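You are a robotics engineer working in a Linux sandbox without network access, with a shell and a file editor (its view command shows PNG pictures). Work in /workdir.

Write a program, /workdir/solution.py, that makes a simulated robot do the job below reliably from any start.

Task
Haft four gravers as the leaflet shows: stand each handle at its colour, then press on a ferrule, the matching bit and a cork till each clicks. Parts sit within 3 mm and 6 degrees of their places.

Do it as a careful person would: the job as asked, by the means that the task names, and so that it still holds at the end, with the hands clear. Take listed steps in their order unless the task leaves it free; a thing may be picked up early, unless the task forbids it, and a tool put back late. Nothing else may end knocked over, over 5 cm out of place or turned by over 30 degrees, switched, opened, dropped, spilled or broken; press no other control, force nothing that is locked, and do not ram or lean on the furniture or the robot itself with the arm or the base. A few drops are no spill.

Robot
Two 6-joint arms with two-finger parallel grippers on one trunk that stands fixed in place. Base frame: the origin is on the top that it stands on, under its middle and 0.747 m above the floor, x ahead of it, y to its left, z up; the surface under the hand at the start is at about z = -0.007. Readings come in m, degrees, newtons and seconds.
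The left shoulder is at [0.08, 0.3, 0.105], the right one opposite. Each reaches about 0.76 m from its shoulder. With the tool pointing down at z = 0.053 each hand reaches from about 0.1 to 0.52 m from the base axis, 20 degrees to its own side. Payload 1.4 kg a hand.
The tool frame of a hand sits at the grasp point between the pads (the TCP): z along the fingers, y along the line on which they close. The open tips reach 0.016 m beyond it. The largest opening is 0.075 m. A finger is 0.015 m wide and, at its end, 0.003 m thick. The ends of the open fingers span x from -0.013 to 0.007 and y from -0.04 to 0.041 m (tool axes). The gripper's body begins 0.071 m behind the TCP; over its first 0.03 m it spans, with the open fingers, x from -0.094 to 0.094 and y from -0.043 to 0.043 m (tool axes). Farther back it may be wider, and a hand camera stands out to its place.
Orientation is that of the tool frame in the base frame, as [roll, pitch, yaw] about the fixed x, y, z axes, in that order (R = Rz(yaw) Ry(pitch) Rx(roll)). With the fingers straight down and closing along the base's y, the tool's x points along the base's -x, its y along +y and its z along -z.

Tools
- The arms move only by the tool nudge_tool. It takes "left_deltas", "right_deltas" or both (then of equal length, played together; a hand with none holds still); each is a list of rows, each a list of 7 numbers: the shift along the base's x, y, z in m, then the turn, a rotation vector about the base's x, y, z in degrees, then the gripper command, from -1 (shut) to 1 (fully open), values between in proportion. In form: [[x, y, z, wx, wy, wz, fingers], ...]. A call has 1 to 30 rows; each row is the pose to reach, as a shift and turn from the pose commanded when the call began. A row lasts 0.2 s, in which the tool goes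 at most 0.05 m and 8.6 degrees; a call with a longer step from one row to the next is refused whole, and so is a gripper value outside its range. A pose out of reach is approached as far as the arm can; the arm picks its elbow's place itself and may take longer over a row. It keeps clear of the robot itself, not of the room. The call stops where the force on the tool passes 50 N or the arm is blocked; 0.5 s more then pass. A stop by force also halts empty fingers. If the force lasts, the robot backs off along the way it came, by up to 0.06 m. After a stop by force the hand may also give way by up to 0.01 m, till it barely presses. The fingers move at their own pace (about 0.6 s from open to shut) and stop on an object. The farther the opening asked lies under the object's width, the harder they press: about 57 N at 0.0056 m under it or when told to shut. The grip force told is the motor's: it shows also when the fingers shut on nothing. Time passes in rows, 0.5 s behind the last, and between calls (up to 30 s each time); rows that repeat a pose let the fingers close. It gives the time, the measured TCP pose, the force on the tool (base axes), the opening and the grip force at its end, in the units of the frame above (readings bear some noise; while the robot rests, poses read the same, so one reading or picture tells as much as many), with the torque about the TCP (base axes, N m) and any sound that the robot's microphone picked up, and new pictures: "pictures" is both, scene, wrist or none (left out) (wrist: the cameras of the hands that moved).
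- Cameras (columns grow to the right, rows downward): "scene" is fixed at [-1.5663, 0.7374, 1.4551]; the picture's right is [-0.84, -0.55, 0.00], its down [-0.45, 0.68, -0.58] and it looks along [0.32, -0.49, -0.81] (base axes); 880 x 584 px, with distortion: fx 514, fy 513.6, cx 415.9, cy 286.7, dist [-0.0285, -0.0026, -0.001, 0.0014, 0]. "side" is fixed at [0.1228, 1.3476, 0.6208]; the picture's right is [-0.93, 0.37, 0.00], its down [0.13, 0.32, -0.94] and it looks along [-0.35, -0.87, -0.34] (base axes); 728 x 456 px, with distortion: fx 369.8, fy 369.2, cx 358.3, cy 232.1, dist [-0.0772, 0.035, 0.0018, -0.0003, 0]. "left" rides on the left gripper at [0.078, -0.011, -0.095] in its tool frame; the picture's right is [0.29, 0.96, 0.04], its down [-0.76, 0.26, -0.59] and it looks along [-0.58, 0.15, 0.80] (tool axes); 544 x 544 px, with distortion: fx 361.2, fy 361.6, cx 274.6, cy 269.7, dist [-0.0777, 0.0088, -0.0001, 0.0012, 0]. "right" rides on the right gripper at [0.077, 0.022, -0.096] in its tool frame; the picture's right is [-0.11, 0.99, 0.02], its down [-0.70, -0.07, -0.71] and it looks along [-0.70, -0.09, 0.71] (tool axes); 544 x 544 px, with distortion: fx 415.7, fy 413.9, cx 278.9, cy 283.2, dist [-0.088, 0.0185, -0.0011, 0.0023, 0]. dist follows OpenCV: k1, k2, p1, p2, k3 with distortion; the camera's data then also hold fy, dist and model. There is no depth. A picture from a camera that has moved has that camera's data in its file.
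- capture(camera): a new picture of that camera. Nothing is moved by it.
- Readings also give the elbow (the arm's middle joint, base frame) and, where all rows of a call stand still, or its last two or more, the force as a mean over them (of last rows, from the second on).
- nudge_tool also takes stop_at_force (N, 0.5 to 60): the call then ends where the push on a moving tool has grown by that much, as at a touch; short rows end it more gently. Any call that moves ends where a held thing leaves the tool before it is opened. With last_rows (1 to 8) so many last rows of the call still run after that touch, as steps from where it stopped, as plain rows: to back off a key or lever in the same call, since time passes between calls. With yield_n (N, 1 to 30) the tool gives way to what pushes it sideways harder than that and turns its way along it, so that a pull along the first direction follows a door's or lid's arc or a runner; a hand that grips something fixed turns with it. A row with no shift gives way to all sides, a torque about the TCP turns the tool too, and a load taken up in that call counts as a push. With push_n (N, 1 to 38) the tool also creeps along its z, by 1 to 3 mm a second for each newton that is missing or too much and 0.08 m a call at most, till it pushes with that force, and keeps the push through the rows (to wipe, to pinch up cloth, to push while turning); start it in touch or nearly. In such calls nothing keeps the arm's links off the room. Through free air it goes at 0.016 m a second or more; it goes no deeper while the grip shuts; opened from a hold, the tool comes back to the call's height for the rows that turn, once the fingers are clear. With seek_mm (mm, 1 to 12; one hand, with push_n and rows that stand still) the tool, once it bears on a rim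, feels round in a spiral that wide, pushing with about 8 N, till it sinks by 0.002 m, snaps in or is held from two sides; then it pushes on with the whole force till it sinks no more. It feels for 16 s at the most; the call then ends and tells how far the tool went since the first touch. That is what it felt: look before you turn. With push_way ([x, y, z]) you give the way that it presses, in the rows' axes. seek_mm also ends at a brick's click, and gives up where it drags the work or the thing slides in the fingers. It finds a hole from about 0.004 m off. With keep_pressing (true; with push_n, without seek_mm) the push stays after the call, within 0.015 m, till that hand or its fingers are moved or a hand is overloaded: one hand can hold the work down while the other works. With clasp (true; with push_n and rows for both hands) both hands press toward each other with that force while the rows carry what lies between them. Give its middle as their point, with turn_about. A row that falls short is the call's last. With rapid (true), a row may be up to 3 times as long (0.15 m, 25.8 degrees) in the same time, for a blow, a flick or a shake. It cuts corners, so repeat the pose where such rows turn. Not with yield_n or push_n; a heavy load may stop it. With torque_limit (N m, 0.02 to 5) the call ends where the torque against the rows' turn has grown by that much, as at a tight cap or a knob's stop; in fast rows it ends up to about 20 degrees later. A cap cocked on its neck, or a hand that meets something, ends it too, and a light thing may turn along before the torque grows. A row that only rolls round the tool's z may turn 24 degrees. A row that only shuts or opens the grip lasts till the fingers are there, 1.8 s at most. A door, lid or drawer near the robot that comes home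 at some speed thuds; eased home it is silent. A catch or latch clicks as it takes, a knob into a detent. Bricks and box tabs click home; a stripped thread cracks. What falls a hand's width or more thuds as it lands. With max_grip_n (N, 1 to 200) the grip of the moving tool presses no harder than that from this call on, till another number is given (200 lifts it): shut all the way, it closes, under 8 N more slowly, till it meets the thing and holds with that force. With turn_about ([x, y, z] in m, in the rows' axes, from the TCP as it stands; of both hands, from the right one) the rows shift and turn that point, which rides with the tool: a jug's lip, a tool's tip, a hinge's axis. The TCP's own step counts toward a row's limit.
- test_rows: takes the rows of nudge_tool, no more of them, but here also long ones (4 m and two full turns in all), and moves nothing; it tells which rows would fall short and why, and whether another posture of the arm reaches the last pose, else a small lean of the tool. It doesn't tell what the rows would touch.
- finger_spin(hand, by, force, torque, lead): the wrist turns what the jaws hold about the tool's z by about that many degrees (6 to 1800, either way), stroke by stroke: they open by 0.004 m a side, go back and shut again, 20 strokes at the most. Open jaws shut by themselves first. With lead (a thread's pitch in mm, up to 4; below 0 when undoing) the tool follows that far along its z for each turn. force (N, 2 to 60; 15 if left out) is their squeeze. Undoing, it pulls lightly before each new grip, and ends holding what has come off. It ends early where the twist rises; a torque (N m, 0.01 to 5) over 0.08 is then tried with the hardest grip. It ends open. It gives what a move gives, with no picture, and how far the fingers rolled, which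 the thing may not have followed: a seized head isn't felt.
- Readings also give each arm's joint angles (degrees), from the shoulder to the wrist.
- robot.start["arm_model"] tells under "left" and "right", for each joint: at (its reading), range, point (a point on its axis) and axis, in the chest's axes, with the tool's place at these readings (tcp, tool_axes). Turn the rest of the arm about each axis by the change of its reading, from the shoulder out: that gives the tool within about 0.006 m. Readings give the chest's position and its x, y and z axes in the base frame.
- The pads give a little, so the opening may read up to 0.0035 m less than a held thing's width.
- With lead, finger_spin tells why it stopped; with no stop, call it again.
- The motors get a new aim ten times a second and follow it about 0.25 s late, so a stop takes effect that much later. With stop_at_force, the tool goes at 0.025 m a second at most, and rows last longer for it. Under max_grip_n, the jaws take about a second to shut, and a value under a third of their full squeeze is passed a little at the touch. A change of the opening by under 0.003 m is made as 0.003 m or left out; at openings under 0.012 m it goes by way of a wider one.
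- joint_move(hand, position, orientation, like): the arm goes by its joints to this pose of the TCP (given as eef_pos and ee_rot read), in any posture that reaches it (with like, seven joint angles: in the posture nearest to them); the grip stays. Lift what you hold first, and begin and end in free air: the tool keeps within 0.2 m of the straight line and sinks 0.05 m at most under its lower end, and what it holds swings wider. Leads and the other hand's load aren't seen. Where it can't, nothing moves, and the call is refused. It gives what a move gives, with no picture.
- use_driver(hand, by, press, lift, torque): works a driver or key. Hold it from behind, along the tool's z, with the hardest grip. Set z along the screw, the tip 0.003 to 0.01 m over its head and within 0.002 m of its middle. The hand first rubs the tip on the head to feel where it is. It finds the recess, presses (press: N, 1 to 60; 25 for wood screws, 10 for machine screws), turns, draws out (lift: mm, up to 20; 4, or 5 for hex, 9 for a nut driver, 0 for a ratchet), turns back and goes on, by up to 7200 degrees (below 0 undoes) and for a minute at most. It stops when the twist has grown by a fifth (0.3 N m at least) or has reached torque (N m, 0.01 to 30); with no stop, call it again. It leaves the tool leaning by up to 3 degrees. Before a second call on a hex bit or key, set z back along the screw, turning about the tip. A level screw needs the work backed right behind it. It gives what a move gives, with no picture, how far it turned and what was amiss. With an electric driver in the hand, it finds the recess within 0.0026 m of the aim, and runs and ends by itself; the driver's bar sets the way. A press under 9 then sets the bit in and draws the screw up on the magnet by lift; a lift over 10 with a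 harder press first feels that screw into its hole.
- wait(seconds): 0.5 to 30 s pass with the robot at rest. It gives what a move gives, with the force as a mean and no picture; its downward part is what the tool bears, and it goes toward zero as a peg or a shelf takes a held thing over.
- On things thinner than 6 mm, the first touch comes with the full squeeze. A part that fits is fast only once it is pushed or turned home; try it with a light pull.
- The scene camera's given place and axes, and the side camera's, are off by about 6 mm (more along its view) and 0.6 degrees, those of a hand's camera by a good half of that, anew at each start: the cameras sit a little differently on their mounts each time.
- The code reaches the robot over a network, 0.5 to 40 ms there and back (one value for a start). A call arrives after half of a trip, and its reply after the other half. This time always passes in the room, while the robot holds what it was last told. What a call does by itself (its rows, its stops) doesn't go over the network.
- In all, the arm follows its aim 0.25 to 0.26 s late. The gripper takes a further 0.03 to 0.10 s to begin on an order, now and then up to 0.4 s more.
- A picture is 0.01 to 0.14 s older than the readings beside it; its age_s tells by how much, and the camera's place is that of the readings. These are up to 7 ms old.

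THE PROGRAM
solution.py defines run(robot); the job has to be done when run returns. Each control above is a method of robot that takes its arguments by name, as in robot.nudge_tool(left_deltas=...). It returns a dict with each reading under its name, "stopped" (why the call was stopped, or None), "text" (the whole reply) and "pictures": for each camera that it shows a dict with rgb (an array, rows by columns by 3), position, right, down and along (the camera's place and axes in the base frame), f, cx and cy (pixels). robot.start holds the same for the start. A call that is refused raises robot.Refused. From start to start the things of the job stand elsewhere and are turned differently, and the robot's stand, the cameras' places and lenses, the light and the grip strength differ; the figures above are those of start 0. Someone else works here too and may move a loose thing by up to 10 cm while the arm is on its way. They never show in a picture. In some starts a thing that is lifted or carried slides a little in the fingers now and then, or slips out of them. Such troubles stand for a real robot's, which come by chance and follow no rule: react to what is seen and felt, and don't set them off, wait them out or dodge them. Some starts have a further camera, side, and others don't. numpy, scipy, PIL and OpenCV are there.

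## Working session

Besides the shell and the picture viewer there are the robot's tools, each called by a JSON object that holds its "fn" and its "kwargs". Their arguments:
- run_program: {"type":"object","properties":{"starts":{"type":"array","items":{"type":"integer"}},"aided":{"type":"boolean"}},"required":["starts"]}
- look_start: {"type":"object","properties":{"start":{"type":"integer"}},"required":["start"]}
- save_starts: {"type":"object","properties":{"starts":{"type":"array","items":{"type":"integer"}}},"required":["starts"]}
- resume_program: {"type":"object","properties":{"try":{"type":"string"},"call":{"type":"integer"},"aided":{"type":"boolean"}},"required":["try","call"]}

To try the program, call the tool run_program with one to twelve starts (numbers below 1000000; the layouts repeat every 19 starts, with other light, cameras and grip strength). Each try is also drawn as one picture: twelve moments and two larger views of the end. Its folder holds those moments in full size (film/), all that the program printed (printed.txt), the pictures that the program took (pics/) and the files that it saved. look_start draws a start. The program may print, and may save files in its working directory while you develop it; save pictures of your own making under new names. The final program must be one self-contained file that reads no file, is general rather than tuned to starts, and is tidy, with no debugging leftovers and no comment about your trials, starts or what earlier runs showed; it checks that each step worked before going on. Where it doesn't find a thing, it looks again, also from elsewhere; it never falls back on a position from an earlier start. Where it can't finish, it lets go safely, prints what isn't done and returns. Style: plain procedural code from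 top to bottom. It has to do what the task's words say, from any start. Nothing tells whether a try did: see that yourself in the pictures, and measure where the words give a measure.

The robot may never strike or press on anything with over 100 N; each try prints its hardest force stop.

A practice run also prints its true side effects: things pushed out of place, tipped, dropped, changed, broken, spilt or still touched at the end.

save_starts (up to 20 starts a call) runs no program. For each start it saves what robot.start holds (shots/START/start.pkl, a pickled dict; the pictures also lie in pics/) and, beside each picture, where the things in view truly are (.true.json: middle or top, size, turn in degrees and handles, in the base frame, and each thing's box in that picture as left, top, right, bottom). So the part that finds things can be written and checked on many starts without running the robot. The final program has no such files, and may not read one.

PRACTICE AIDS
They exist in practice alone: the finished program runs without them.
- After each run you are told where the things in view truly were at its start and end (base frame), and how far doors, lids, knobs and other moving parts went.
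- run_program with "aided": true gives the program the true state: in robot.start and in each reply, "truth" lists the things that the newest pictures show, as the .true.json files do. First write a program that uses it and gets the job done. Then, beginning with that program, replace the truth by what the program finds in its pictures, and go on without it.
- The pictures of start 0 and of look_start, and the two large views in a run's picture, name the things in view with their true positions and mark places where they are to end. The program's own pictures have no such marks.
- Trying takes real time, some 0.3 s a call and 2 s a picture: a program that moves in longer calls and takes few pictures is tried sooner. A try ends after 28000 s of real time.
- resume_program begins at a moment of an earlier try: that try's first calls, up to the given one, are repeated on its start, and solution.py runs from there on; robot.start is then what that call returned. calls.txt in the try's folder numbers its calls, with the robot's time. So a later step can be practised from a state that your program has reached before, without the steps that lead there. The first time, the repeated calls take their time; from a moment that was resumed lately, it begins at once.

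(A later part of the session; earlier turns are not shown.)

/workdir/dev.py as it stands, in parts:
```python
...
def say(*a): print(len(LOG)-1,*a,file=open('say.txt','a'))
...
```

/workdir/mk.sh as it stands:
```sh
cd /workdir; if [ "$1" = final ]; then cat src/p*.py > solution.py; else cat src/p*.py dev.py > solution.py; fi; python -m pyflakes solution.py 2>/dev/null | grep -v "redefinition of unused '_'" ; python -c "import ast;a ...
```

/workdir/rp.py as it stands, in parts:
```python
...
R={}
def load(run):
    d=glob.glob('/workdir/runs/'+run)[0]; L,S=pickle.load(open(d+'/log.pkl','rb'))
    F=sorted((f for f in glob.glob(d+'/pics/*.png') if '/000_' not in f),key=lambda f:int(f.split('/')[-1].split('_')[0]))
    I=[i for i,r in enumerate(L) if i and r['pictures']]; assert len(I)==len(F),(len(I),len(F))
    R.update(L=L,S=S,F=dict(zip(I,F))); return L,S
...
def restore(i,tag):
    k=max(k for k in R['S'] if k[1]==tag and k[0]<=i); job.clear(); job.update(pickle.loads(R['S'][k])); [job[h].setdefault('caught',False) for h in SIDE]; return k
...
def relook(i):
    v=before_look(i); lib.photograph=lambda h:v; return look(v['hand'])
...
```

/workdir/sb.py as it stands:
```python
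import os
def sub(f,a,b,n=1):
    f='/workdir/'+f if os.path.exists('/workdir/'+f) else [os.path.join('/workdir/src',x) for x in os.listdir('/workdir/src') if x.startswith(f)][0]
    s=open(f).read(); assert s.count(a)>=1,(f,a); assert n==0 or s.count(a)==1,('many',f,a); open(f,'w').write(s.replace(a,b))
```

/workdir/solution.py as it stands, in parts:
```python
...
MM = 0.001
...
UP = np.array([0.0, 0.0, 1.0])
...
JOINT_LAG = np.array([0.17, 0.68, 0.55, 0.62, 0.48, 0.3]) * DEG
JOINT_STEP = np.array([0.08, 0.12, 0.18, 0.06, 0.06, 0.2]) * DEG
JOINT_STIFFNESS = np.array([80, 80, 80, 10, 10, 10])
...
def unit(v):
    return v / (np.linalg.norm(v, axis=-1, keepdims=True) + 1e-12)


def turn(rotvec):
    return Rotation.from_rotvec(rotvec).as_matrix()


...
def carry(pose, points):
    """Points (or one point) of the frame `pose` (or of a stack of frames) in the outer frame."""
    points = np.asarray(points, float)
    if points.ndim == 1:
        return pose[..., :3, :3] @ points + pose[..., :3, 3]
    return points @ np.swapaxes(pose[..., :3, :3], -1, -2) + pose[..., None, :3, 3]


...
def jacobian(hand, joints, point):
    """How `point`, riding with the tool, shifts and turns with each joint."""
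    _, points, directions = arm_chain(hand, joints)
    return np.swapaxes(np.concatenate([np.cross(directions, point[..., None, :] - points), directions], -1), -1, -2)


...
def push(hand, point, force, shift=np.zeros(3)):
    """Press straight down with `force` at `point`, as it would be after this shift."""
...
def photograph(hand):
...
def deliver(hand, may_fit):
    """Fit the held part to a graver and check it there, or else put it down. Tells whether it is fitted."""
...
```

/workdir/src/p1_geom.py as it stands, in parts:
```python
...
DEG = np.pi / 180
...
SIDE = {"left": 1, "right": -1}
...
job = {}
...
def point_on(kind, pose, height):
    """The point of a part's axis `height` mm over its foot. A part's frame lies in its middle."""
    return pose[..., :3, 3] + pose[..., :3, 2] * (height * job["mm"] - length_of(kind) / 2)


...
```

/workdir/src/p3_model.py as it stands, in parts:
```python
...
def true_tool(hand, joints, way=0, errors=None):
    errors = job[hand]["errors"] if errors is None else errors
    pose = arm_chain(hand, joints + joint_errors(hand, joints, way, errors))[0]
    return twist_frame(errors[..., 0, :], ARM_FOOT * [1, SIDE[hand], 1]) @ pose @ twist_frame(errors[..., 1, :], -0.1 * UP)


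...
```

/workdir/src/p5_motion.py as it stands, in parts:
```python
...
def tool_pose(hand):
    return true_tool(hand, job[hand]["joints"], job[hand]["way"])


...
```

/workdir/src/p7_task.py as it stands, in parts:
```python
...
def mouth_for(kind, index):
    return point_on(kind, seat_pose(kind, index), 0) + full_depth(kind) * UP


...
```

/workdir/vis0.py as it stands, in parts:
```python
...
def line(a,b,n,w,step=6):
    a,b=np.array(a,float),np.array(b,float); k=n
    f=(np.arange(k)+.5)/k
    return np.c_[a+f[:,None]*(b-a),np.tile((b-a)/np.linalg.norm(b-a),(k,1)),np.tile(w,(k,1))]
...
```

```bash
cd /workdir && cat > q2.py <<'E'
from rp import *
import re
np.set_printoptions(precision=1,suppress=True,linewidth=250)
run=sys.argv[1]; L,S=load(run)
for end in map(int,sys.argv[2:]):
    i0=max(k for k in R['F'] if k<end); relook(i0); h=[h for h in SIDE if job[h]['held']][0]; hold=job[h]['hold']; kind=job[h]['held']['kind']
    foot=point_on(kind,tool_pose(h)@hold,0); idx=int(np.argmin([np.linalg.norm(mouth_for(kind,k)-foot) for k in range(4)])); m=mouth_for(kind,idx)
    print(run,end,kind,idx,'q',job[h]['joints']/DEG)
    for i in range(i0,end+1):
        r=L[i]; nx=L[i+1]['before'][h]; P=true_tool(h,nx['joints'],nx['way'])@hold
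        print('  ',i,(point_on(kind,P,0)-m)*1000,'tilt',P[:2,2]/DEG,'F',r[h+'_ft_force'],'M',r[h+'_moment'],r[h+'_width'],r.get('heard',''))
E
python q2.py 022_start41 559 755 823 879 1046 1230
```

```text
022_start41 559 cork 1 q [ 83.2  18.5  99.   58.9 153.4 -99.3]
   543 [-1.5  0.3  4.1] tilt [-0.1 -0.4] F [0.4, 0.5, 0.4] M [0.02, 0.01, -0.01] 0.0148 
   544 [-1.1  1.8  6.1] tilt [-0.5 -0.9] F [0.3, 0.2, -0.5] M [0.0, 0.01, -0.03] 0.0148 
   545 [-0.8  1.1  6.5] tilt [-0.8 -0.5] F [-0.7, -0.6, -0.9] M [-0.01, 0.03, 0.01] 0.0148 
   546 [-0.5  0.2 -3.5] tilt [-0.6 -2.5] F [0.8, 2.0, 0.0] M [0.02, -0.02, -0.04] 0.0148 
   547 [ -0.7   1.4 -10.8] tilt [-0.4 -3.2] F [-0.4, -0.7, 1.0] M [0.03, 0.01, 0.01] 0.0148 
   548 [ -0.5   0.9 -16. ] tilt [-0.5 -3.2] F [-0.4, -0.1, 2.2] M [0.03, 0.03, 0.01] 0.0148 
   549 [ -0.4   1.  -16.5] tilt [-0.5 -3.2] F [0.5, 0.1, 3.5] M [0.03, -0.03, -0.07] 0.0148 
   550 [ -0.2   1.9 -16.9] tilt [-0.7 -3.5] F [0.4, 0.6, 3.1] M [-0.06, 0.03, 0.01] 0.0148 
   551 [  0.    3.1 -18.4] tilt [-0.9 -4.4] F [-0.3, -1.0, 8.0] M [0.0, 0.0, 0.01] 0.0148 
   552 [  0.4   4.3 -19.2] tilt [-1.1 -5.7] F [0.5, 0.2, 10.8] M [-0.03, -0.05, -0.01] 0.0148 
   553 [  0.8   4.7 -19.6] tilt [-1.5 -6.7] F [-0.5, 0.5, 15.2] M [-0.07, -0.02, 0.01] 0.0148 
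   554 [  1.2   5.2 -20. ] tilt [-1.8 -7.5] F [0.5, -0.7, 18.4] M [-0.11, -0.05, -0.05] 0.0148 
   555 [  1.1   5.9 -21.7] tilt [-2.5 -9. ] F [-1.4, -1.0, 22.3] M [-0.07, -0.1, 0.02] 0.0148 
   556 [  0.2   5.1 -25.4] tilt [ -2.5 -10.8] F [0.0, -0.2, 24.6] M [-0.11, -0.13, 0.06] 0.0148 
   557 [  0.    4.3 -26.2] tilt [ -3.2 -12.2] F [0.0, -1.3, 28.5] M [-0.07, -0.17, 0.02] 0.0148 
   558 [ -3.9   2.6 -13.7] tilt [ -6.8 -11.4] F [-0.3, 2.9, 0.2] M [-0.09, -0.07, -0.01] 0.0148 
   559 [ -0.9  -6.2 -12.1] tilt [-6.2 -9.9] F [-0.7, 0.8, 2.2] M [-0.14, 0.06, 0.01] 0.0148 
022_start41 755 cork 2 q [ 77.4  23.6  75.3  62.3 151.3  62.9]
   736 [0.3 3.8 6.5] tilt [-0.3 -0.8] F [0.2, 1.5, 0.1] M [0.01, -0.01, 0.0] 0.0152 
   737 [ 2.7 -1.8  8.6] tilt [-1.1  0.8] F [0.0, -1.3, 1.1] M [-0.01, 0.01, 0.0] 0.0152 
   738 [2.8 4.9 5.5] tilt [-1.3 -1.4] F [0.0, -1.4, 0.1] M [-0.03, -0.01, -0.01] 0.0152 
   739 [ 3.9 -2.1  4.8] tilt [-1.6  0.2] F [0.2, 0.4, -0.4] M [0.01, -0.04, 0.0] 0.0152 
   740 [2.8 1.4 2.3] tilt [-1.2 -1.1] F [-1.1, -1.2, 0.9] M [-0.02, 0.01, -0.02] 0.0152 
   741 [ 3.1  1.3 -3.3] tilt [-1.1 -1.8] F [0.5, 1.6, -0.2] M [0.0, 0.0, 0.01] 0.0152 
   742 [  3.    2.3 -11.8] tilt [-1.  -2.4] F [-0.4, -1.0, 0.2] M [0.04, -0.04, -0.01] 0.0152 
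   743 [  5.9  -1.7 -15.4] tilt [-2.1 -1.4] F [-0.4, -0.7, 3.5] M [-0.03, 0.03, 0.02] 0.0152 
   744 [  7.   -1.4 -15.6] tilt [-2.9 -0.6] F [-0.2, -1.4, 4.1] M [0.01, 0.06, 0.0] 0.0152 
   745 [  6.3  -1.  -15.5] tilt [-3.3 -0.1] F [-0.5, -1.9, 4.0] M [0.0, 0.02, 0.02] 0.0152 
   746 [  4.8  -0.2 -17.1] tilt [-3.7 -0. ] F [0.2, 0.7, 5.1] M [-0.04, 0.0, 0.04] 0.0152 
   747 [  4.4   0.8 -18.2] tilt [-3.8 -1.1] F [-0.9, 0.3, 9.6] M [-0.05, -0.05, -0.02] 0.0152 
   748 [  3.6   2.3 -19. ] tilt [-4.3 -2.5] F [-1.0, 0.0, 15.4] M [-0.06, -0.03, -0.02] 0.0152 
   749 [  3.6   4.2 -20.3] tilt [-4.6 -3.9] F [-1.0, -0.5, 18.5] M [-0.07, -0.03, -0.02] 0.0152 
   750 [  2.4   5.4 -21.6] tilt [-5.4 -5.6] F [-1.3, -0.5, 22.6] M [-0.1, -0.08, 0.0] 0.0152 
   751 [  1.6   5.4 -25.9] tilt [-5.6 -7.1] F [-0.9, -0.6, 24.1] M [-0.2, -0.08, 0.04] 0.0152 
   752 [  0.6   5.5 -26.7] tilt [-6.  -8.3] F [-0.5, -0.3, 29.1] M [-0.22, -0.15, 0.0] 0.0152 
   753 [ -0.4   4.8 -27.4] tilt [-6.4 -9.6] F [-1.5, -0.5, 33.6] M [-0.23, -0.17, -0.02] 0.0152 
   754 [  1.7   3.2 -17.4] tilt [-8.8 -8.4] F [1.0, 2.6, 0.6] M [-0.03, 0.01, 0.04] 0.0152 
   755 [  2.  -5. -14.] tilt [-8.6 -7.8] F [0.2, 1.3, 1.4] M [-0.12, 0.05, 0.03] 0.0152 
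022_start41 823 cork 0 q [ 74.   -0.1 105.1  51.8 148.1  56.8]
   805 [-1.7  1.1  2.4] tilt [ 1.4 -1.2] F [0.5, 1.3, -0.1] M [0.01, 0.03, 0.01] 0.0152 
   806 [ 0.7 -0.5  4.4] tilt [ 0.5 -0.9] F [-0.1, 0.5, -0.5] M [0.04, 0.01, -0.02] 0.0152 
   807 [0.7 0.2 4.5] tilt [ 0.5 -1.4] F [0.8, 0.2, -0.8] M [0.0, 0.01, 0.0] 0.0152 
   808 [0.8 0.4 4.4] tilt [ 0.4 -1.6] F [-0.7, 1.1, 0.1] M [0.01, 0.03, -0.02] 0.0152 
   809 [0.8 0.4 4.4] tilt [ 0.4 -1.6] F [-0.7, -0.7, -0.4] M [0.01, 0.03, -0.03] 0.0152 
   810 [0.8 0.4 4.4] tilt [ 0.4 -1.6] F [-0.4, -0.1, -0.2] M [-0.01, 0.03, 0.0] 0.0152 
   811 [0.8 0.4 4.4] tilt [ 0.4 -1.6] F [-0.5, -0.2, -0.9] M [-0.01, 0.03, 0.02] 0.0152 
   812 [0.8 0.4 4.4] tilt [ 0.4 -1.6] F [-0.5, -0.3, 0.4] M [-0.02, 0.05, 0.04] 0.0152 
   813 [0.8 0.4 4.4] tilt [ 0.4 -1.6] F [-0.2, 0.6, -0.5] M [-0.01, 0.0, 0.03] 0.0152 
   814 [-0.5 -2.5 -5.6] tilt [ 1.6 -3.5] F [0.0, 1.4, 0.6] M [0.0, -0.07, 0.0] 0.0152 
   815 [ -0.3  -1.8 -15.3] tilt [ 2.9 -4.2] F [0.0, -1.2, 2.0] M [0.05, 0.01, 0.02] 0.0152 
   816 [  2.4  -2.5 -15.4] tilt [ 3.2 -4.1] F [0.0, -0.3, 2.8] M [0.01, -0.02, -0.01] 0.0152 
   817 [  3.9  -3.  -15.9] tilt [ 3.3 -4.1] F [-1.7, -0.9, 3.5] M [-0.04, -0.06, 0.02] 0.0152 
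   818 [  4.1  -2.  -16.1] tilt [ 3.3 -4.5] F [0.2, -1.4, 4.1] M [0.0, -0.09, -0.02] 0.0152 
   819 [  4.6  -0.1 -16.5] tilt [ 3.3 -5.5] F [-0.8, -0.3, 6.9] M [0.0, -0.07, 0.02] 0.0152 
   820 [  5.5  -2.7 -17.3] tilt [ 3.1 -5.7] F [-0.2, -0.4, 12.2] M [-0.1, -0.13, 0.02] 0.0152 snap
   821 [  6.2  -4.6 -16.9] tilt [ 3.  -5.1] F [1.0, -0.5, 5.5] M [-0.07, -0.1, 0.02] 0.0152 
   822 [  6.2  -4.6 -16.8] tilt [ 3.1 -4.7] F [0.5, -2.3, 2.1] M [-0.04, -0.1, 0.02] 0.0152 
   823 [  5.9  -4.5 -16.5] tilt [ 3.2 -4.3] F [0.1, -2.1, -1.2] M [-0.11, -0.14, 0.03] 0.0152 
022_start41 879 cork 2 q [  82.8   27.8   85.6   60.8  149.8 -103. ]
   860 [-1.1  0.9  4.6] tilt [-1.5 -1.1] F [-0.7, -1.3, -0.6] M [0.0, -0.04, 0.02] 0.014 
   861 [ 2.1  2.7 14.7] tilt [-4.9 -1. ] F [0.3, 1.7, 0.5] M [-0.02, 0.01, 0.0] 0.014 
   862 [ 1.8  3.2 14.2] tilt [-4.7 -1. ] F [-0.6, -0.5, 0.5] M [0.03, 0.02, -0.03] 0.014 
   863 [ 1.2  1.9 13.5] tilt [-4.5 -0.6] F [0.5, -0.3, 0.7] M [0.01, 0.0, 0.01] 0.014 
   864 [ 0.6  2.  13. ] tilt [-4.5 -0.7] F [-0.5, -1.0, 0.6] M [0.01, 0.02, 0.0] 0.014 
   865 [ 0.5  3.3 14.9] tilt [-5.2 -1. ] F [0.7, 1.1, -0.1] M [0.0, 0.01, 0.01] 0.014 
   866 [ 0.8  1.4 -0.9] tilt [-6.  -3.5] F [-0.1, 0.7, -0.2] M [0.02, 0.0, 0.0] 0.014 
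   867 [  1.    1.8 -10.7] tilt [-6.  -3.9] F [0.1, -1.0, 0.3] M [0.0, 0.03, 0.02] 0.014 
   868 [  0.4   0.9 -12.9] tilt [-6.5 -3.8] F [0.0, -0.1, 0.7] M [0.01, 0.03, 0.0] 0.014 
   869 [  0.5   0.3 -13.4] tilt [-7.2 -3.6] F [0.2, -0.3, 1.9] M [-0.02, -0.01, -0.02] 0.014 
   870 [  0.2  -0.8 -14. ] tilt [-8.2 -3.3] F [-0.2, -1.2, 2.8] M [-0.02, 0.0, 0.0] 0.014 
   871 [ -1.3  -1.4 -15.5] tilt [-8.7 -4. ] F [-0.5, -1.4, 6.9] M [-0.03, 0.07, 0.01] 0.014 
   872 [ -2.6  -1.5 -16.9] tilt [-9.4 -5.1] F [-1.8, -1.0, 9.6] M [-0.05, 0.09, 0.02] 0.014 
   873 [ -4.1  -1.8 -18.2] tilt [-10.4  -6.6] F [-0.3, 0.4, 12.5] M [-0.08, 0.08, -0.03] 0.014 
   874 [ -6.2  -2.9 -19.3] tilt [-11.3  -8.3] F [-1.9, -1.2, 18.8] M [-0.1, 0.04, -0.01] 0.014 
   875 [ -7.3  -3.1 -21.3] tilt [-11.8 -10.1] F [-2.0, -1.0, 21.9] M [-0.03, -0.05, 0.03] 0.014 
   876 [ -8.8  -5.3 -23.1] tilt [-12.8 -12.1] F [-1.2, -0.7, 24.8] M [-0.05, -0.07, 0.03] 0.014 
   877 [ -9.3  -5.8 -27.2] tilt [-13.2 -13.2] F [-1.3, -1.4, 29.5] M [0.0, -0.08, -0.02] 0.014 
   878 [-19.4  -6.1 -13.8] tilt [-16.4 -11. ] F [-0.8, 3.2, 1.1] M [-0.02, 0.2, 0.08] 0.014 
   879 [-10.3  -6.9 -13.6] tilt [-14.6  -4.2] F [-3.8, -1.0, 4.6] M [-0.03, 0.54, 0.0] 0.014 
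022_start41 1046 cork 2 q [ 47.9  -0.7 119.8  -1.   53.5 -13.6]
   1037 [-1.1  2.3  6.8] tilt [0.2 0.6] F [0.6, -1.0, 0.0] M [0.0, -0.01, 0.0] 0.0148 
   1038 [-0.9  0.9 -5.7] tilt [ 1.4 -0.4] F [-0.9, 0.6, 1.1] M [0.02, -0.02, -0.05] 0.0148 
   1039 [  0.7   3.9 -15.7] tilt [ 1.9 -1. ] F [-0.6, 0.5, 1.6] M [-0.01, 0.0, 0.01] 0.0148 
   1040 [  4.2   2.  -16.3] tilt [ 1.3 -0.2] F [-0.2, -0.8, 1.6] M [-0.04, 0.02, 0.02] 0.0148 
   1041 [  5.1   1.2 -16.6] tilt [1.  0.3] F [0.0, 0.2, 3.7] M [-0.04, 0.02, 0.02] 0.0148 
   1042 [  5.8   0.7 -17.2] tilt [0.5 0.9] F [1.0, -1.1, 4.1] M [-0.05, 0.01, 0.0] 0.0148 
   1043 [  5.8   1.5 -19.4] tilt [0.2 1.1] F [-0.6, -0.4, 6.4] M [-0.09, 0.06, 0.01] 0.0148 snap
   1044 [  4.9   1.3 -18.3] tilt [0.3 1.8] F [0.5, -0.1, 3.1] M [-0.03, 0.04, -0.02] 0.0148 
   1045 [  4.2   0.9 -17.7] tilt [0.5 2.4] F [0.9, -1.1, 1.7] M [0.05, 0.06, 0.0] 0.0148 
   1046 [  3.4   0.9 -17.5] tilt [0.7 2.8] F [0.1, -0.1, 1.1] M [0.07, 0.04, -0.02] 0.0148 
022_start41 1230 cork 1 q [ 67.  -14.5 129.4   4.3 116.   11.3]
   1214 [ 2.  -0.3  4.8] tilt [ 0.2 -0.5] F [0.7, -0.6, 0.0] M [0.04, 0.04, 0.02] 0.0148 
   1215 [ 3.3 -2.1  7.8] tilt [-0.1  0.3] F [0.5, 0.3, 0.4] M [0.01, -0.02, -0.05] 0.0148 
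   1216 [ 4.2 -1.5  8.2] tilt [-0.3  0.3] F [0.7, 0.0, -0.4] M [0.01, 0.04, -0.01] 0.0148 
   1217 [ 4.1 -1.6  8.2] tilt [-0.3  0.3] F [-0.1, 0.8, -1.1] M [-0.01, -0.02, 0.04] 0.0148 
   1218 [ 4.2 -1.6  8.1] tilt [-0.2  0.3] F [-0.3, 1.2, -0.2] M [-0.02, -0.02, 0.06] 0.0148 
   1219 [ 4.2 -1.6  8.1] tilt [-0.2  0.3] F [-0.3, 0.1, 1.2] M [-0.02, 0.01, -0.01] 0.0148 
   1220 [ 4.2 -1.6  8.1] tilt [-0.2  0.3] F [-0.3, 0.0, 0.4] M [0.03, -0.03, 0.0] 0.0148 
   1221 [ 5.8 -4.   0.8] tilt [-0.1 -0.7] F [-0.7, 1.6, 0.8] M [0.02, 0.02, 0.0] 0.0148 
   1222 [  4.6  -1.2 -13.1] tilt [ 0.4 -2.4] F [0.2, 0.8, 0.5] M [-0.01, 0.01, -0.02] 0.0148 
   1223 [  5.9  -3.9 -15.1] tilt [-0.  -2.1] F [0.1, -0.3, 2.7] M [0.01, 0.01, 0.0] 0.0148 
   1224 [  6.8  -5.  -15.5] tilt [-0.4 -1.9] F [-1.2, 0.9, 3.6] M [-0.01, -0.02, 0.02] 0.0148 
   1225 [  7.4  -5.3 -15.7] tilt [-0.7 -1.7] F [0.5, -0.2, 3.7] M [-0.03, -0.05, -0.02] 0.0148 
   1226 [  8.7  -4.7 -16.3] tilt [-1.5 -2. ] F [0.5, 0.5, 6.8] M [-0.05, -0.02, -0.03] 0.0148 
   1227 [  9.2  -2.9 -18.4] tilt [-2.1 -2.8] F [1.4, 0.4, 10.3] M [-0.16, -0.14, -0.01] 0.0148 snap
   1228 [  7.7  -5.7 -16.4] tilt [-2.2 -2. ] F [0.7, 0.6, 3.8] M [-0.08, -0.08, -0.02] 0.0148 
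   1229 [  6.4  -6.2 -16.3] tilt [-2.  -1.6] F [1.0, -1.1, 0.1] M [-0.09, -0.08, 0.01] 0.0148 
   1230 [  6.4  -6.1 -16.3] tilt [-2.  -1.5] F [2.0, -1.3, -0.1] M [-0.09, -0.02, -0.01] 0.0148 
```

```bash
cd /workdir && cat src/p6_plan.py
```

```text
# ---------------------------------------------------------------- keeping clear

def hand_spheres(hand):
    """Spheres that fill the shut gripper: centre, radius, and the side to which each moves as it opens."""
    rows = []
    for z in np.array([14.7, 10, 4, -3, -11, -21, -33, -46, -56]) * MM:
        radius = np.interp(z, FINGER_Z, FINGER_THICK) / 2
        back, front = np.interp(z, FINGER_Z, FINGER_BACK) + radius, FINGER_FRONT - radius
        for x in np.linspace(back, front, 2 + int((front - back) / (5 * MM + radius))):
            rows += [(x, side * radius, z, radius, side) for side in (1, -1)]
    rows += [(x, y, -0.078, 0.018, 0) for x in np.linspace(-0.08, -0.009, 4) for y in (-0.027, 0, 0.027)]
    rows += [(-WRIST_TO_TCP[0], 0, z, 0.032, 0) for z in (-0.11, -0.145, -0.18)]
    lens = carry(job[hand]["mount"], -0.01 * UP)
    rows += [(*point, 0.012, 0) for point in np.linspace((-0.01, 0, -0.125), lens, 6)[:-1]]
    return np.array(rows + [(*lens, 0.02, 0)])


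def arm_spheres(hand, tools, openings):
    """Centres of the spheres that fill the hand and its arm, their radii, and the room each should have."""
    spheres = hand_spheres(hand)
    local = spheres[:, :3] + np.multiply.outer(openings, spheres[:, 4:] * [0, 0.5, 0])
    _, points, directions = arm_chain(hand, joints_for(hand, tools))
    elbow, bend, wrist = np.moveaxis(points[..., 2:5, :], -2, 0)
    links = ([elbow + share * (bend - elbow) for share in np.linspace(0, 1, 7)] + [(bend + wrist) / 2]
             + [wrist + out * SIDE[hand] * directions[..., 4, :] for out in (0.035, 0.07)])
    radii = np.r_[spheres[:, 3], np.full(len(links), 0.036)]
    margins = np.r_[np.minimum(3 * MM + 0.13 * (FINGER_Z[-1] - spheres[:, 2]), 15 * MM), np.full(len(links), 25 * MM)]
    return np.concatenate([carry(tools, local), np.stack(links, -2)], -2), radii, margins


def obstacles(hand, *left_out):
    other = OTHER[hand]
    centres, radii, _ = arm_spheres(other, tool_pose(other), job[other]["width"])
    idle = [(frame(centre), (radius + 0.02) * UP, radius + 0.02) for centre, radius in zip(centres, radii) if not 2 * MM < radius < 15 * MM]
    return fixed_solids() + other_solids(job[hand]["held"], *left_out) + idle + [(frame(UP), (1 - HEADROOM) * UP, 2)]


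def clearance(hand, tools, solids):
    """How far the arm and what it holds stay from the solids at each of these poses, up to TRAVEL_ROOM."""
    arm = job[hand]
    centres, radii, margins = arm_spheres(hand, tools, np.full(len(tools), max(arm["width"], arm["opening"])))
    radii = radii + 0.3 * margins
    if arm["held"]:
        load = carry(arm["hold"], wall_points(arm["held"]["kind"])[::3])
        centres, radii = np.concatenate([centres, carry(tools, load)], 1), np.r_[radii, np.zeros(len(load))]
    return np.minimum((distances(solids, centres, TRAVEL_ROOM + radii.max()) - radii).min(1), TRAVEL_ROOM)


def route(hand, goal):
    """Legs of a short and roomy way to the joint readings `goal`: each leg's end and its least clearance."""
    ends, solids = np.array([job[hand]["joints"], goal]), obstacles(hand)
    lift, back = (values[:, None] for values in combinations([0.03, 0.06, 0.1, 0.15], [0, 0.05]))
    tools = true_tool(hand, ends)
    random = np.random.default_rng(0)
    stops = [joints_for(hand, shifted(tool, lift * UP - back * tool[:3, 2])) for tool in tools]
    stops.append(ends[0] + random.uniform(-0.1, 1.1, (24, 6)) * (ends[1] - ends[0]) - random.random((24, 6)) * [0, 0.6, 0.3, 0.3, 0, 0])
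    stops = np.vstack([ends, np.clip(np.vstack(stops), JOINT_LOW + 3 * DEG, JOINT_HIGH - 3 * DEG)])
    costs = np.linalg.norm((stops[:, None] - stops) * JOINT_LEVER, axis=2) + 0.03
    least, rooms = min(5 * MM, clearance(hand, tools, solids).min() - 1.5 * MM), {}
    while True:
        totals, onward = dijkstra(costs, indices=1, return_predecessors=True)
        if np.isinf(totals[0]):
            return []
        legs = [(0, onward[0])]
        while legs[-1][1] != 1:
            legs.append((legs[-1][1], onward[legs[-1][1]]))
        if all(leg in rooms for leg in legs):
            return [(stops[leg[1]], rooms[leg]) for leg in legs]
        for a, b in [leg for leg in legs if leg not in rooms]:
            room = clearance(hand, true_tool(hand, np.linspace(stops[a], stops[b], int(costs[a, b] / 0.01))), solids)
            rooms[a, b] = rooms[b, a] = room.min()
            costs[a, b] = costs[b, a] = costs[a, b] * (1 + 40 * np.mean((1 - room / TRAVEL_ROOM) ** 2)) if room.min() > least else np.inf


def travel(hand, goal):
    """Go round all that is in the way to the joint readings `goal`."""
    path = [job[hand]["joints"]]
    for end, room in route(hand, goal):
        path += list(paced(hand, [path[-1], end], np.interp(room, [5 * MM, 20 * MM], [15 * MM, 36 * MM])))
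    return len(path) > 1 and follow(hand, path[1:])


def is_parked(hand):
    return np.abs(job[hand]["joints"] - PARKED).max() < 5 * DEG


def take_turn(hand):
    """Send the other arm out of the way."""
    return is_parked(OTHER[hand]) or travel(OTHER[hand], PARKED)


def rise(hand, height):
    """Draw the fingers off what lies between them by this much, or by as much as the arm can."""
    tool = tool_pose(hand)
    poses = shifted(tool, np.linspace(1, 0.1, 10)[:, None] * height * way_out(tool))
    return any(reach(hand, pose, 14 * MM) for pose in poses[joint_room(joints_for(hand, poses)) > 1.5 * DEG][:1])


# ---------------------------------------------------------------- choosing how to hold a part
# A hold is the part's pose in the tool frame. A stance is the tool's pose for a hold at some place.

def way_out(tools):
    """The direction nearest to straight up in which the pads can slide."""
    return unit(UP - tools[..., 2:3, 1] * tools[..., :3, 1])


def grip_on(kind, hold):
    """The width between the fingers, and the length along which the pads bear on the part."""
    if abs(hold[1, 2]) > 0.7:
        return length_of(kind), 8 * MM
    heights, radii = np.array(SHAPES[kind]["wall"], float).T
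    along = np.arange(0.25, heights[-1], 0.5)
    radii = np.interp(along, heights, radii) * job["mm"]
    x, _, z = point_on(kind, hold, along[:, None]).T
    outside = np.max([z - FINGER_Z[-1], x - FINGER_FRONT, np.interp(z, FINGER_Z, FINGER_BACK) - x], 0)
    widest = radii[outside < 2.5 * MM].max(initial=0)
    return 2 * widest, 0.5 * job["mm"] * ((outside < 0) & (x > -7 * MM) & (z > -16 * MM) & (radii > widest - 0.3 * MM)).sum()


def holds_for(kind, rough=False):
    """The sound holds on a kind of part, and if asked the rough ones, which will do for moving it."""
    shape = SHAPES[kind]
    slants = np.arange(-84, 90, 12) if kind == "ferrule" else np.arange(-168, 181, 12)
    heights = np.r_[shape["grips"], np.arange(6, shape["wall"][-1][0] * rough, 8)]
    holds = [frame(point - point_on(kind, frame(0 * UP, axes.T), height), axes.T)
             for axes in tool_axes(0, slants * DEG) for height in heights for point in PAD_POINTS]
    if not shape["band"]:
        holds += [frame(point, axes_along([0, side, 0])) for side in (1, -1) for point in (END_POINTS if rough else END_POINTS[:1])]
    return np.array([hold for hold in holds if grip_on(kind, hold)[1] > 4.5 * MM])


def grip_costs(kind, holds):
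    return np.array([8 * MM / max(grip_on(kind, hold)[1], 2 * MM) for hold in holds]) ** 2


def hover_height(kind, holds, tools):
    """How far the tool has to rise for the fingertips to be well over the part."""
    poses = tools @ holds
    top = poses[..., 2, 3] + np.abs(poses[..., 2, 2]) * length_of(kind) / 2
    return np.maximum(top - carry(tools, FINGER_TIP)[..., 2] + 16 * MM, 36 * MM)


def pressing_costs(hand, kind, joints, tools, foot):
    """What makes a stance bad for fitting a part: a wrist that gives, a poor aim, no sight of the board or the foot."""
    slopes = jacobian(hand, joints, foot)[:, :3]
    give = -SHAPES[kind]["press"] * slopes[:, 2] / JOINT_STIFFNESS
    steering = np.linalg.svd(unit(np.swapaxes(slopes[:, :, [1, 3, 4]], 1, 2)), compute_uv=False)[:, -1]
    cameras = tools @ job[hand]["mount"]
    gaze, sight = np.arccos(-cameras[:, 2, 2]), unit(foot - cameras[:, :3, 3])
    blind = (sight[:, 2] < -np.cos(16 * DEG)) | ((sight * cameras[:, :3, 2]).sum(1) < np.cos(34 * DEG))
    return (np.where((joint_room(joints + give) > 0) & (np.abs(tools[:, 2, 1]) < 0.5), 0, np.inf) + (give ** 2).sum(1) / (14 * DEG) ** 2
            + (0.3 / steering) ** 2 + np.clip((gaze - 60 * DEG) / (20 * DEG), 0, 2) + 2 * blind)


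def crowding(hand, tools, openings, solids):
    """The cost of how near the fingertips and the rest of the arm come to the solids; endless if too near."""
    centres, radii, margins = arm_spheres(hand, tools, openings)
    lack = margins + radii - distances(solids, centres, (radii + margins).max())
    tight, tips = np.maximum(lack / margins, 0), margins < 4 * MM
    costs = 2 * tight[:, tips].max(1) ** 2 + 5 * tight[:, ~tips].max(1) ** 2 + np.maximum(lack[:, tips].max(1) / (8 * MM) + 0.5, 0) ** 2
    return np.where(tight.max(1) < 0.72, costs, np.inf)


def stances(hand, kind, pose, holds, solids, fitting=False):
    """For each hold, the cost, the tool's pose and the opening of the best stance with the part at `pose`."""
    spins = turn(np.arange(24)[:, None] * 15 * DEG * UP)
    if kind == "ferrule":
        spins = np.vstack([spins, spins * [1, -1, -1]])
    tools = frame(pose[:3, 3], axes_along(pose[:3, 2]) @ spins) @ np.linalg.inv(holds)[:, None]
    hovers = shifted(tools, (0.04 if fitting else hover_height(kind, holds[:, None], tools)[..., None]) * way_out(tools))
    joints = joints_for(hand, tools)
    room = np.minimum(joint_room(joints), joint_room(joints_for(hand, hovers)))
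    good = (room > 2.5 * DEG) & (tools[..., 2, 2] < 0.3) & (np.abs(tools[..., 2, 1]) < 0.75)
    costs = np.full(good.shape, np.inf)
    openings = np.zeros(good.shape) + [[grip_on(kind, hold)[0]] for hold in holds]
    costs[good] = crowding(hand, tools[good], openings[good], solids)
    good = np.isfinite(costs)
    opened = np.array([np.maximum(costs[good], crowding(hand, tools[good], openings[good] + spare, solids)) + 0.8 * number
                       for number, spare in enumerate(SPARE_OPENINGS)])
    openings[good] += np.array(SPARE_OPENINGS)[opened.argmin(0)]
    eyes = carry(hovers[good], job[hand]["mount"][:3, 3])
    costs[good] = (np.maximum(opened.min(0), crowding(hand, hovers[good], openings[good], solids))
                   + 1.5 * np.maximum(1 - room[good] / (15 * DEG), 0) ** 2
                   + 2 * hidden_by(solids, eyes, pose[:3, 3] + 15 * MM * fitting * UP)
                   + 4 * tools[good, 2, 1] ** 2 + 0.12 * ((joints[good] - PARKED)[:, [0, 4, 5]] ** 2).sum(1))
    if fitting:
        costs[good] += pressing_costs(hand, kind, joints[good], tools[good], point_on(kind, pose, 0))
    for failed in job["failures"]:
        costs += 1.5 * (np.linalg.norm((tools - failed) * [1, 1, 1, 15], axis=(2, 3)) < 0.7)
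    best = np.arange(len(holds)), costs.argmin(1)
    return costs[best], tools[best], openings[best]


def level_of(kind):
    return list(SHAPES).index(kind)


def sockets_for(part):
    """The sockets whose gravers still lack a part like this."""
    return [index for index, stack in enumerate(job["stacks"])
            if len(stack) <= level_of(part["kind"]) and part["colour"] in (None, job["sockets"][index])]


def later_obstacles(hand, part, level):
    """The obstacles as they will stand when so many kinds of parts are fitted."""
    earlier = list(SHAPES)[:level]
    seated = [solid for kind in earlier for index in range(4) for solid in part_solids(kind, seat_pose(kind, index))]
    return obstacles(hand, part, *[other for other in job["parts"] if other["kind"] in earlier]) + seated


def seating_costs(part, holds):
    """For each hand and hold, the cost of fitting the part to a graver."""
    kind, costs = part["kind"], {}
    for hand in SIDE:
        solids = later_obstacles(hand, part, level_of(kind))
        each = [stances(hand, kind, seat_pose(kind, index), holds, solids, True)[0] for index in sockets_for(part)]
        costs[hand] = grip_costs(kind, holds) + np.min(each, 0)
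    return costs


def cheapest_pick(part, pose, holds, onward, level=0):
    """The best way to pick the part up from `pose`, given what each hand's holds cost from there on."""
    plans = [dict(cost=np.inf)]
    for hand, later in onward.items():
        usable = np.isfinite(later)
        if usable.any():
            costs, tools, openings = stances(hand, part["kind"], pose, holds[usable], later_obstacles(hand, part, level))
            costs = costs + later[usable]
            plans.append(dict(cost=costs.min(), hand=hand, part=part, tool=tools[costs.argmin()], opening=openings[costs.argmin()]))
    return min(plans, key=lambda plan: plan["cost"])


def standing_on(kind, spot, axis):
    axes = axes_along(axis)
    return frame(spot - (wall_points(kind) @ axes[2]).min() * UP, axes)


def rests_for(part):
    """Poses in which to let go of the part over free felt, each with the cost of going on from where it settles."""
    kind, holds = part["kind"], holds_for(part["kind"])
    seating = seating_costs(part, holds)
    x, y = combinations(np.linspace(-72, 72, 7), np.linspace(-150, 200, 15))
    spots = carry(job["board"], np.c_[x, y, 0 * x] * job["mm"])
    room = distances(fixed_solids()[2:] + other_solids(part), spots + 8 * MM * UP, 0.06) - 0.08 * np.abs(x + 30) * MM
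    elevations = [0, 25, -25, 90] + {"ferrule": [58], "cork": [-90]}.get(kind, [])
    rests = []
    for region in (y < -60, np.abs(y) <= 60, y > 60):
        spot, onward = spots[region][room[region].argmax()], {}
        for elevation, azimuth in zip(*combinations(elevations, np.arange(8) * 45 * DEG)):
            if abs(elevation) < 90 or azimuth == 0:
                level = np.array([np.cos(azimuth), np.sin(azimuth), 0])
                axis = np.cos(elevation * DEG) * level + np.sin(elevation * DEG) * UP
                settled = tuple(level if abs(elevation) < 45 else np.sign(elevation) * UP)
                if settled not in onward:
                    onward[settled] = cheapest_pick(part, standing_on(kind, spot, settled), holds, seating, level_of(kind))["cost"]
                risk = 3 * np.linalg.norm(axis - settled) + 6 * (kind == "bit" and elevation == 90)
                rests.append((standing_on(kind, spot + MM * UP, axis), REGRIP_COST + risk + min(onward[settled], 4 * REGRIP_COST)))
    return rests


def plan_regrip(part):
    """How to pick the part up so as to put it down where it can be held better."""
    kind, rests = part["kind"], rests_for(part)
    for rough in (False, True):
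        holds, onward = holds_for(kind, rough), {}
        for hand in SIDE:
            solids = obstacles(hand, part)
            usable = np.isfinite(stances(hand, kind, part["pose"], holds, solids)[0])
            onward[hand] = np.where(usable, grip_costs(kind, holds), np.inf)
            if usable.any():
                onward[hand][usable] += np.min([stances(hand, kind, pose, holds[usable], solids)[0] + cost for pose, cost in rests], 0)
        plan = cheapest_pick(part, part["pose"], holds, onward)
        if np.isfinite(plan["cost"]):
            break
    return plan


def bare_pick_cost(part, level=0):
    holds = holds_for(part["kind"])
    return cheapest_pick(part, part["pose"], holds, dict.fromkeys(SIDE, grip_costs(part["kind"], holds)), level)["cost"]


def plan_ahead(kind):
    """How to move a part out of a place that will be hard to get at once this kind is fitted, if there is one."""
    for part in loose_parts():
        if level_of(part["kind"]) > level_of(kind) and part["foreseen"] != kind and kind != "ferrule":
            part["foreseen"], bearable = kind, min(bare_pick_cost(part), 4 * REGRIP_COST) + 3
            if all(bare_pick_cost(part, level) > bearable for level in (level_of(kind) + 1, level_of(part["kind"]))):
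                plan = plan_regrip(part)
                if np.isfinite(plan["cost"]):
                    return plan
    return None


def neighbours(part, pose, radius):
    """The other loose parts that are within this level distance of the pose, the nearest first."""
    apart = [(np.linalg.norm((other["pose"] - pose)[:2, 3]), other) for other in loose_parts() if other is not part]
    return [other for distance, other in sorted(apart, key=lambda entry: entry[0]) if distance < radius]


def choose_pick(parts):
    """Which of these parts of one kind is easiest to fit next, and how to pick it up."""
    holds = holds_for(parts[0]["kind"])
    seating = {name: seating_costs(part, holds) for name, part in {name_of(part): part for part in parts}.items()}
    plans = [cheapest_pick(part, part["pose"], holds, seating[name_of(part)]) for part in parts]
    if min(plan["cost"] for plan in plans) > 2 * REGRIP_COST:
        plans.append(plan_regrip(min(parts, key=bare_pick_cost)))
    for other in neighbours(parts[0], parts[0]["pose"], 0.07):
        if np.isinf(min(plan["cost"] for plan in plans)):
            plans.append(plan_regrip(other))
    return min(plans, key=lambda plan: plan["cost"])


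def choose_goal(hand, may_fit):
    """Where the held part is to go: the socket (None for a rest on the felt), the stance, and the opening to let go."""
    part, holds, solids = job[hand]["held"], job[hand]["hold"][None], obstacles(hand)
    goals = []
    for index in sockets_for(part) if may_fit else []:
        seat = seat_pose(part["kind"], index)
        if len(job["stacks"][index]) == level_of(part["kind"]) and not neighbours(part, seat, 6 * MM):
            costs, tools, openings = stances(hand, part["kind"], seat, holds, solids, True)
            goals.append(dict(cost=costs[0], index=index, tool=tools[0], opening=openings[0]))
    if not any(goal["cost"] < 1.5 * REGRIP_COST for goal in goals):
        for pose, onward in rests_for(part):
            costs, tools, openings = stances(hand, part["kind"], pose, holds, solids)
            goals.append(dict(cost=costs[0] + onward, index=None, tool=tools[0], opening=openings[0]))
    return min(reversed(goals), key=lambda goal: goal["cost"])
```

```bash
cd /workdir && cat > q3.py <<'E'
# tilt of the held part at the hardest push of each press
from rp import *
import re
np.set_printoptions(precision=1,suppress=True,linewidth=250)
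out=[]
for d in sorted(sum([glob.glob('runs/%s_*'%a) for a in sys.argv[1:]],[])):
    try: L,S=pickle.load(open(d+'/log.pkl','rb'))
    except Exception as e: continue
    R.update(L=L,S=S)
    for l in open(d+'/say.txt'):
        if ' HOME ' in l or ' JAM ' in l:
            end=int(l.split()[0]); k=restore(end-1,'look'); H=[h for h in SIDE if job[h]['held']]
            if not H: continue
            h=H[0]; kind=job[h]['held']['kind']; hold=job[h]['hold']
            st=re.findall(r' (\d+)(\*?):\(',l); n=len(st); fs=[int(a) for a,b in st]; j=int(np.argmax(fs)); i=end-n+1+j
            if max(fs)<6 and ' JAM ' in l or kind=='handle': continue
            nx=L[i+1]['before'][h]; P=true_tool(h,nx['joints'],nx['way'])@hold; n0=L[end-n+2]['before'][h]; P0=true_tool(h,n0['joints'],n0['way'])@hold
            out.append((kind,' HOME ' in l,max(fs),np.linalg.norm(P[:2,2])/DEG,np.linalg.norm(P0[:2,2])/DEG,nx['joints'][4]/DEG,d[5:],end))
for kind in('ferrule','bit','cork'):
    o=[x for x in out if x[0]==kind and x[1]]; T=np.array([x[2:6] for x in o])
    print(kind,len(o),'force',np.percentile(T[:,0],[10,50,90,100]),'tilt',np.percentile(T[:,1],[10,50,75,90,97,100]),'tilt at 1N',np.percentile(T[:,2],[10,50,90,100]))
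    for lo,hi in((0,15),(15,30),(30,45),(45,90)):
        m=(abs(T[:,3]-90)>=lo)&(abs(T[:,3]-90)<hi)
        if m.any(): print('   yaw',lo,hi,m.sum(),'tilt %.1f max %.1f force %.1f'%(T[m,1].mean(),T[m,1].max(),T[m,0].mean()))
    for x in out:
        if x[0]==kind and not x[1]: print('   no click',x[2],'%.1f %.1f yaw %.0f'%x[3:6],*x[6:])
E
python q3.py 012 015 016 022; grep -l "stopped in" runs/01[256]_*/say.txt runs/022*/say.txt | while read f; do echo $f; grep -h "stopped in" $f | cut -c1-150; done
```

```text
ferrule 176 force [14. 22. 26. 30.] tilt [0.6 1.3 1.6 2.1 2.6 2.9] tilt at 1N [1.1 1.4 1.8 2.5]
   yaw 0 15 157 tilt 1.3 max 2.6 force 20.4
   yaw 15 30 19 tilt 1.7 max 2.9 force 22.0
   no click 42 2.0 0.9 yaw 93 012_start32 268
   no click 42 2.4 1.6 yaw 93 012_start32 345
   no click 42 2.6 1.5 yaw 99 012_start32 407
bit 175 force [ 6. 14. 22. 26.] tilt [0.5 1.3 1.7 2.2 3.  4.2] tilt at 1N [1.1 1.6 2.1 3. ]
   yaw 0 15 100 tilt 1.1 max 2.5 force 12.2
   yaw 15 30 25 tilt 1.3 max 2.7 force 15.0
   yaw 30 45 28 tilt 1.5 max 2.2 force 12.5
   yaw 45 90 22 tilt 2.4 max 4.2 force 13.9
cork 170 force [ 2.  6. 22. 30.] tilt [1.2 2.3 3.  3.7 4.8 7.8] tilt at 1N [1.8 2.6 3.8 7.8]
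   yaw 0 15 23 tilt 1.9 max 3.4 force 8.9
   yaw 15 30 9 tilt 2.1 max 3.4 force 15.2
   yaw 30 45 10 tilt 2.3 max 3.6 force 4.6
   yaw 45 90 128 tilt 2.5 max 7.8 force 8.9
   no click 34 41.9 1.5 yaw 140 016_start41 783
   no click 34 13.2 3.2 yaw 161 022_start41 559
   no click 38 12.1 2.6 yaw 158 022_start41 755
   no click 34 19.7 7.3 yaw 164 022_start41 879
runs/012_start16/say.txt
541    !! ['heard: thud', 'stopped in row 26 (left hand): the held thing left the tool; the commanded pose is now the measured one']
runs/012_start32/say.txt
600    !! ['heard: thud', 'stopped in row 7 (right hand): the held thing left the tool; the commanded pose is now the measured one']
615    !! ['heard: thud', 'stopped in row 8 (right hand): the held thing left the tool; the commanded pose is now the measured one']
1172    !! ['stopped in row 6 (left hand): the held thing left the tool; the commanded pose is now the measured one']
runs/015_start23/say.txt
201    !! ['stopped in row 6 (left hand): the held thing left the tool; the commanded pose is now the measured one']
521    !! ['stopped in row 7 (right hand): the held thing left the tool; the commanded pose is now the measured one']
runs/015_start26/say.txt
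113    !! ['stopped in row 6 (left hand): the held thing left the tool; the commanded pose is now the measured one']
runs/015_start35/say.txt
523    !! ['heard: thud', 'stopped in row 8 (left hand): the held thing left the tool; the commanded pose is now the measured one']
runs/016_start26/say.txt
405    !! ['heard: thud', 'stopped in row 10 (right hand): the held thing left the tool; the commanded pose is now the measured one']
runs/016_start28/say.txt
509    !! ['stopped in row 6 (left hand): the held thing left the tool; the commanded pose is now the measured one']
runs/016_start31/say.txt
93    !! ['stopped in row 5 (left hand): the held thing left the tool; the commanded pose is now the measured one']
runs/016_start40/say.txt
526    !! ['heard: snap', 'stops so far: 1', 'stopped in row 6 (right hand): the arm was blocked; the commanded pose is now the measured one']
runs/016_start41/say.txt
371    !! ['stopped in row 7 (right hand): the held thing left the tool; the commanded pose is now the measured one']
601    !! ['heard: thud', 'stopped in row 16 (right hand): the held thing left the tool; the commanded pose is now the measured one']
780    !! ['stops so far: 1, the hardest at 54 N', 'stopped in row 7 (left hand): the force on the tool passed its limit at 54 N (the readings are fro
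runs/016_start43/say.txt
447    !! ['stopped in row 5 (left hand): the held thing left the tool; the commanded pose is now the measured one']
runs/022_start36/say.txt
525    !! ['heard: thud', 'stopped in row 24 (left hand): the held thing left the tool; the commanded pose is now the measured one']
runs/022_start41/say.txt
558    !! ['stops so far: 1', 'stopped in row 4 (left hand): the arm was blocked; the commanded pose is now the measured one']
754    !! ['stops so far: 2', 'stopped in row 7 (left hand): the arm was blocked; the commanded pose is now the measured one']
878    !! ['stops so far: 3', 'stopped in row 5 (left hand): the arm was blocked; the commanded pose is now the measured one']
runs/022_start47/say.txt
184    !! ['stopped in row 5 (left hand): the held thing left the tool; the commanded pose is now the measured one']
581    !! ['heard: thud', 'stopped in row 22 (left hand): the held thing left the tool; the commanded pose is now the measured one']
```

```bash
cd /workdir && cp -r src bak/src_h && cat > e9.py <<'E'
from sb import sub
sub('p5','''lag=JOINT_LAG.copy(),
''','''lag=JOINT_LAG.copy(), unsure=0.0,
''')
sub('p5','''            arm.update(aim=joints, bias=np.zeros(6))
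''','''            arm.update(aim=joints, unsure=1.0)
''')
sub('p5','''def follow(hand, path):
''','''def reckon_aim(hand, moved):
    """A stop sets the aim to a pose that is not told. The next moves through free air show what it is."""
    arm = job[hand]
    lead = arm["aim"] - arm["joints"] - arm["bias"]
    likely = np.where(moved, arm["lag"] * arm["way"], np.clip(lead, -arm["lag"], arm["lag"]))
    arm.update(aim=arm["aim"] - arm["unsure"] * (lead - likely), unsure=0.7 * arm["unsure"])


def follow(hand, path):
''')
sub('p5','''    asked, moved = np.abs(path - before).max(0) > JOINT_STEP, arm["joints"] - before
    way = np.sign(np.where(asked, aims[-1] - path[-1] - arm["bias"], moved))
    short = (arm["aim"] - arm["joints"] - arm["bias"]) * way - arm["lag"]
    short = np.clip(short, -JOINT_LAG, JOINT_LAG) * (np.abs(moved) > 0.2 * DEG)
''','''    asked, moved = np.abs(path - before).max(0) > JOINT_STEP, np.abs(arm["joints"] - before) > 0.2 * DEG
    reckon_aim(hand, moved)
    way = np.sign(np.where(asked, aims[-1] - path[-1] - arm["bias"], arm["joints"] - before))
    short = np.clip((arm["aim"] - arm["joints"] - arm["bias"]) * way - arm["lag"], -JOINT_LAG, JOINT_LAG) * moved
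''')
sub('p5','''def push(hand, point, force, shift=np.zeros(3)):
    """Press straight down with `force` at `point`, as it would be after this shift."""
    arm = job[hand]
    slopes = jacobian(hand, arm["joints"], point)
    per_metre = np.linalg.inv(slopes)[:, :3]
    aim = (arm["joints"] + arm["bias"] + per_metre @ shift - force * slopes[2] / JOINT_STIFFNESS
           + arm["lag"] * np.tanh(2 * per_metre @ unit(shift - 3 * MM * UP * (force > 0))))
''','''def push(hand, point, force, shift, righting):
    """Press straight down with `force` at `point`, as it would be after this shift and turn."""
    arm, onward = job[hand], shift - 3 * MM * UP * (force > 0)
    slopes = jacobian(hand, arm["joints"], point)
    ways = np.tanh(2 * np.linalg.solve(slopes, np.r_[onward, righting]) / (np.linalg.norm(onward) + 1e-9))
    aim = (arm["joints"] + arm["bias"] + np.linalg.solve(slopes, np.r_[shift, righting]) + arm["lag"] * ways
           - force * slopes[2] / JOINT_STIFFNESS)
''')
sub('p7','''def bear_down(hand, local, mouth, force, sink=0.0):
    """Press the tool's point `local` on, and steer it back if it leans off the graver's line. Gives its depth."""
    point = carry(tool_pose(hand), local)
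    aside = (point - mouth) * [1, 1, 0]
    back = 0.7 * max(np.linalg.norm(aside) - (0.8 + 0.15 * force) * MM, 0)
    push(hand, point, force, -back * unit(aside) - sink * UP)
''','''def excess(vector, allowed):
    return max(np.linalg.norm(vector) - allowed, 0) * unit(vector)


def bear_down(hand, local, mouth, force, sink=0.0):
    """Press the tool's point `local` on, and steer back if it strays or the held part tilts. Gives its depth."""
    point = carry(tool_pose(hand), local)
    axis = (tool_pose(hand) @ job[hand]["hold"])[:3, 2] if job[hand]["held"] else UP
    back = 0.7 * excess((mouth - point) * [1, 1, 0], (0.8 + 0.15 * force) * MM)
    push(hand, point, force, back - sink * UP, excess(np.cross(axis, UP), 2.5 * DEG) * (force > 1))
''')
E
python e9.py && cat >> dev.py <<'E'
RESUME=None
if RESUME:
    def survey():
        L,S=pickle.load(open('/workdir/runs/%s/log.pkl'%RESUME[0],'rb')); rb=job['robot']; job.update(pickle.loads(S[RESUME[1],'goal'])); job['robot']=rb
        for h in SIDE: job[h].setdefault('unsure',0.0); photograph(h)
        h=[h for h in SIDE if job[h]['held']][0]; say('RESULT',deliver(h,True)); return RESUME[2]
E
sh mk.sh && sed -i "s/^RESUME=None/RESUME=('022_start41',538,True)/" solution.py && head -545 runs/022_start41/calls.txt | tail -12 | cut -c1-150
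```

```text
2049 solution.py
534 888.0 s nudge_tool
535 889.9 s nudge_tool
536 891.5 s nudge_tool
537 893.2 s nudge_tool
538 893.9 s nudge_tool
539 901.1 s nudge_tool
540 903.2 s nudge_tool
541 904.0 s nudge_tool
542 905.4 s nudge_tool
543 906.2 s nudge_tool
544 907.2 s nudge_tool
545 908.2 s nudge_tool
```

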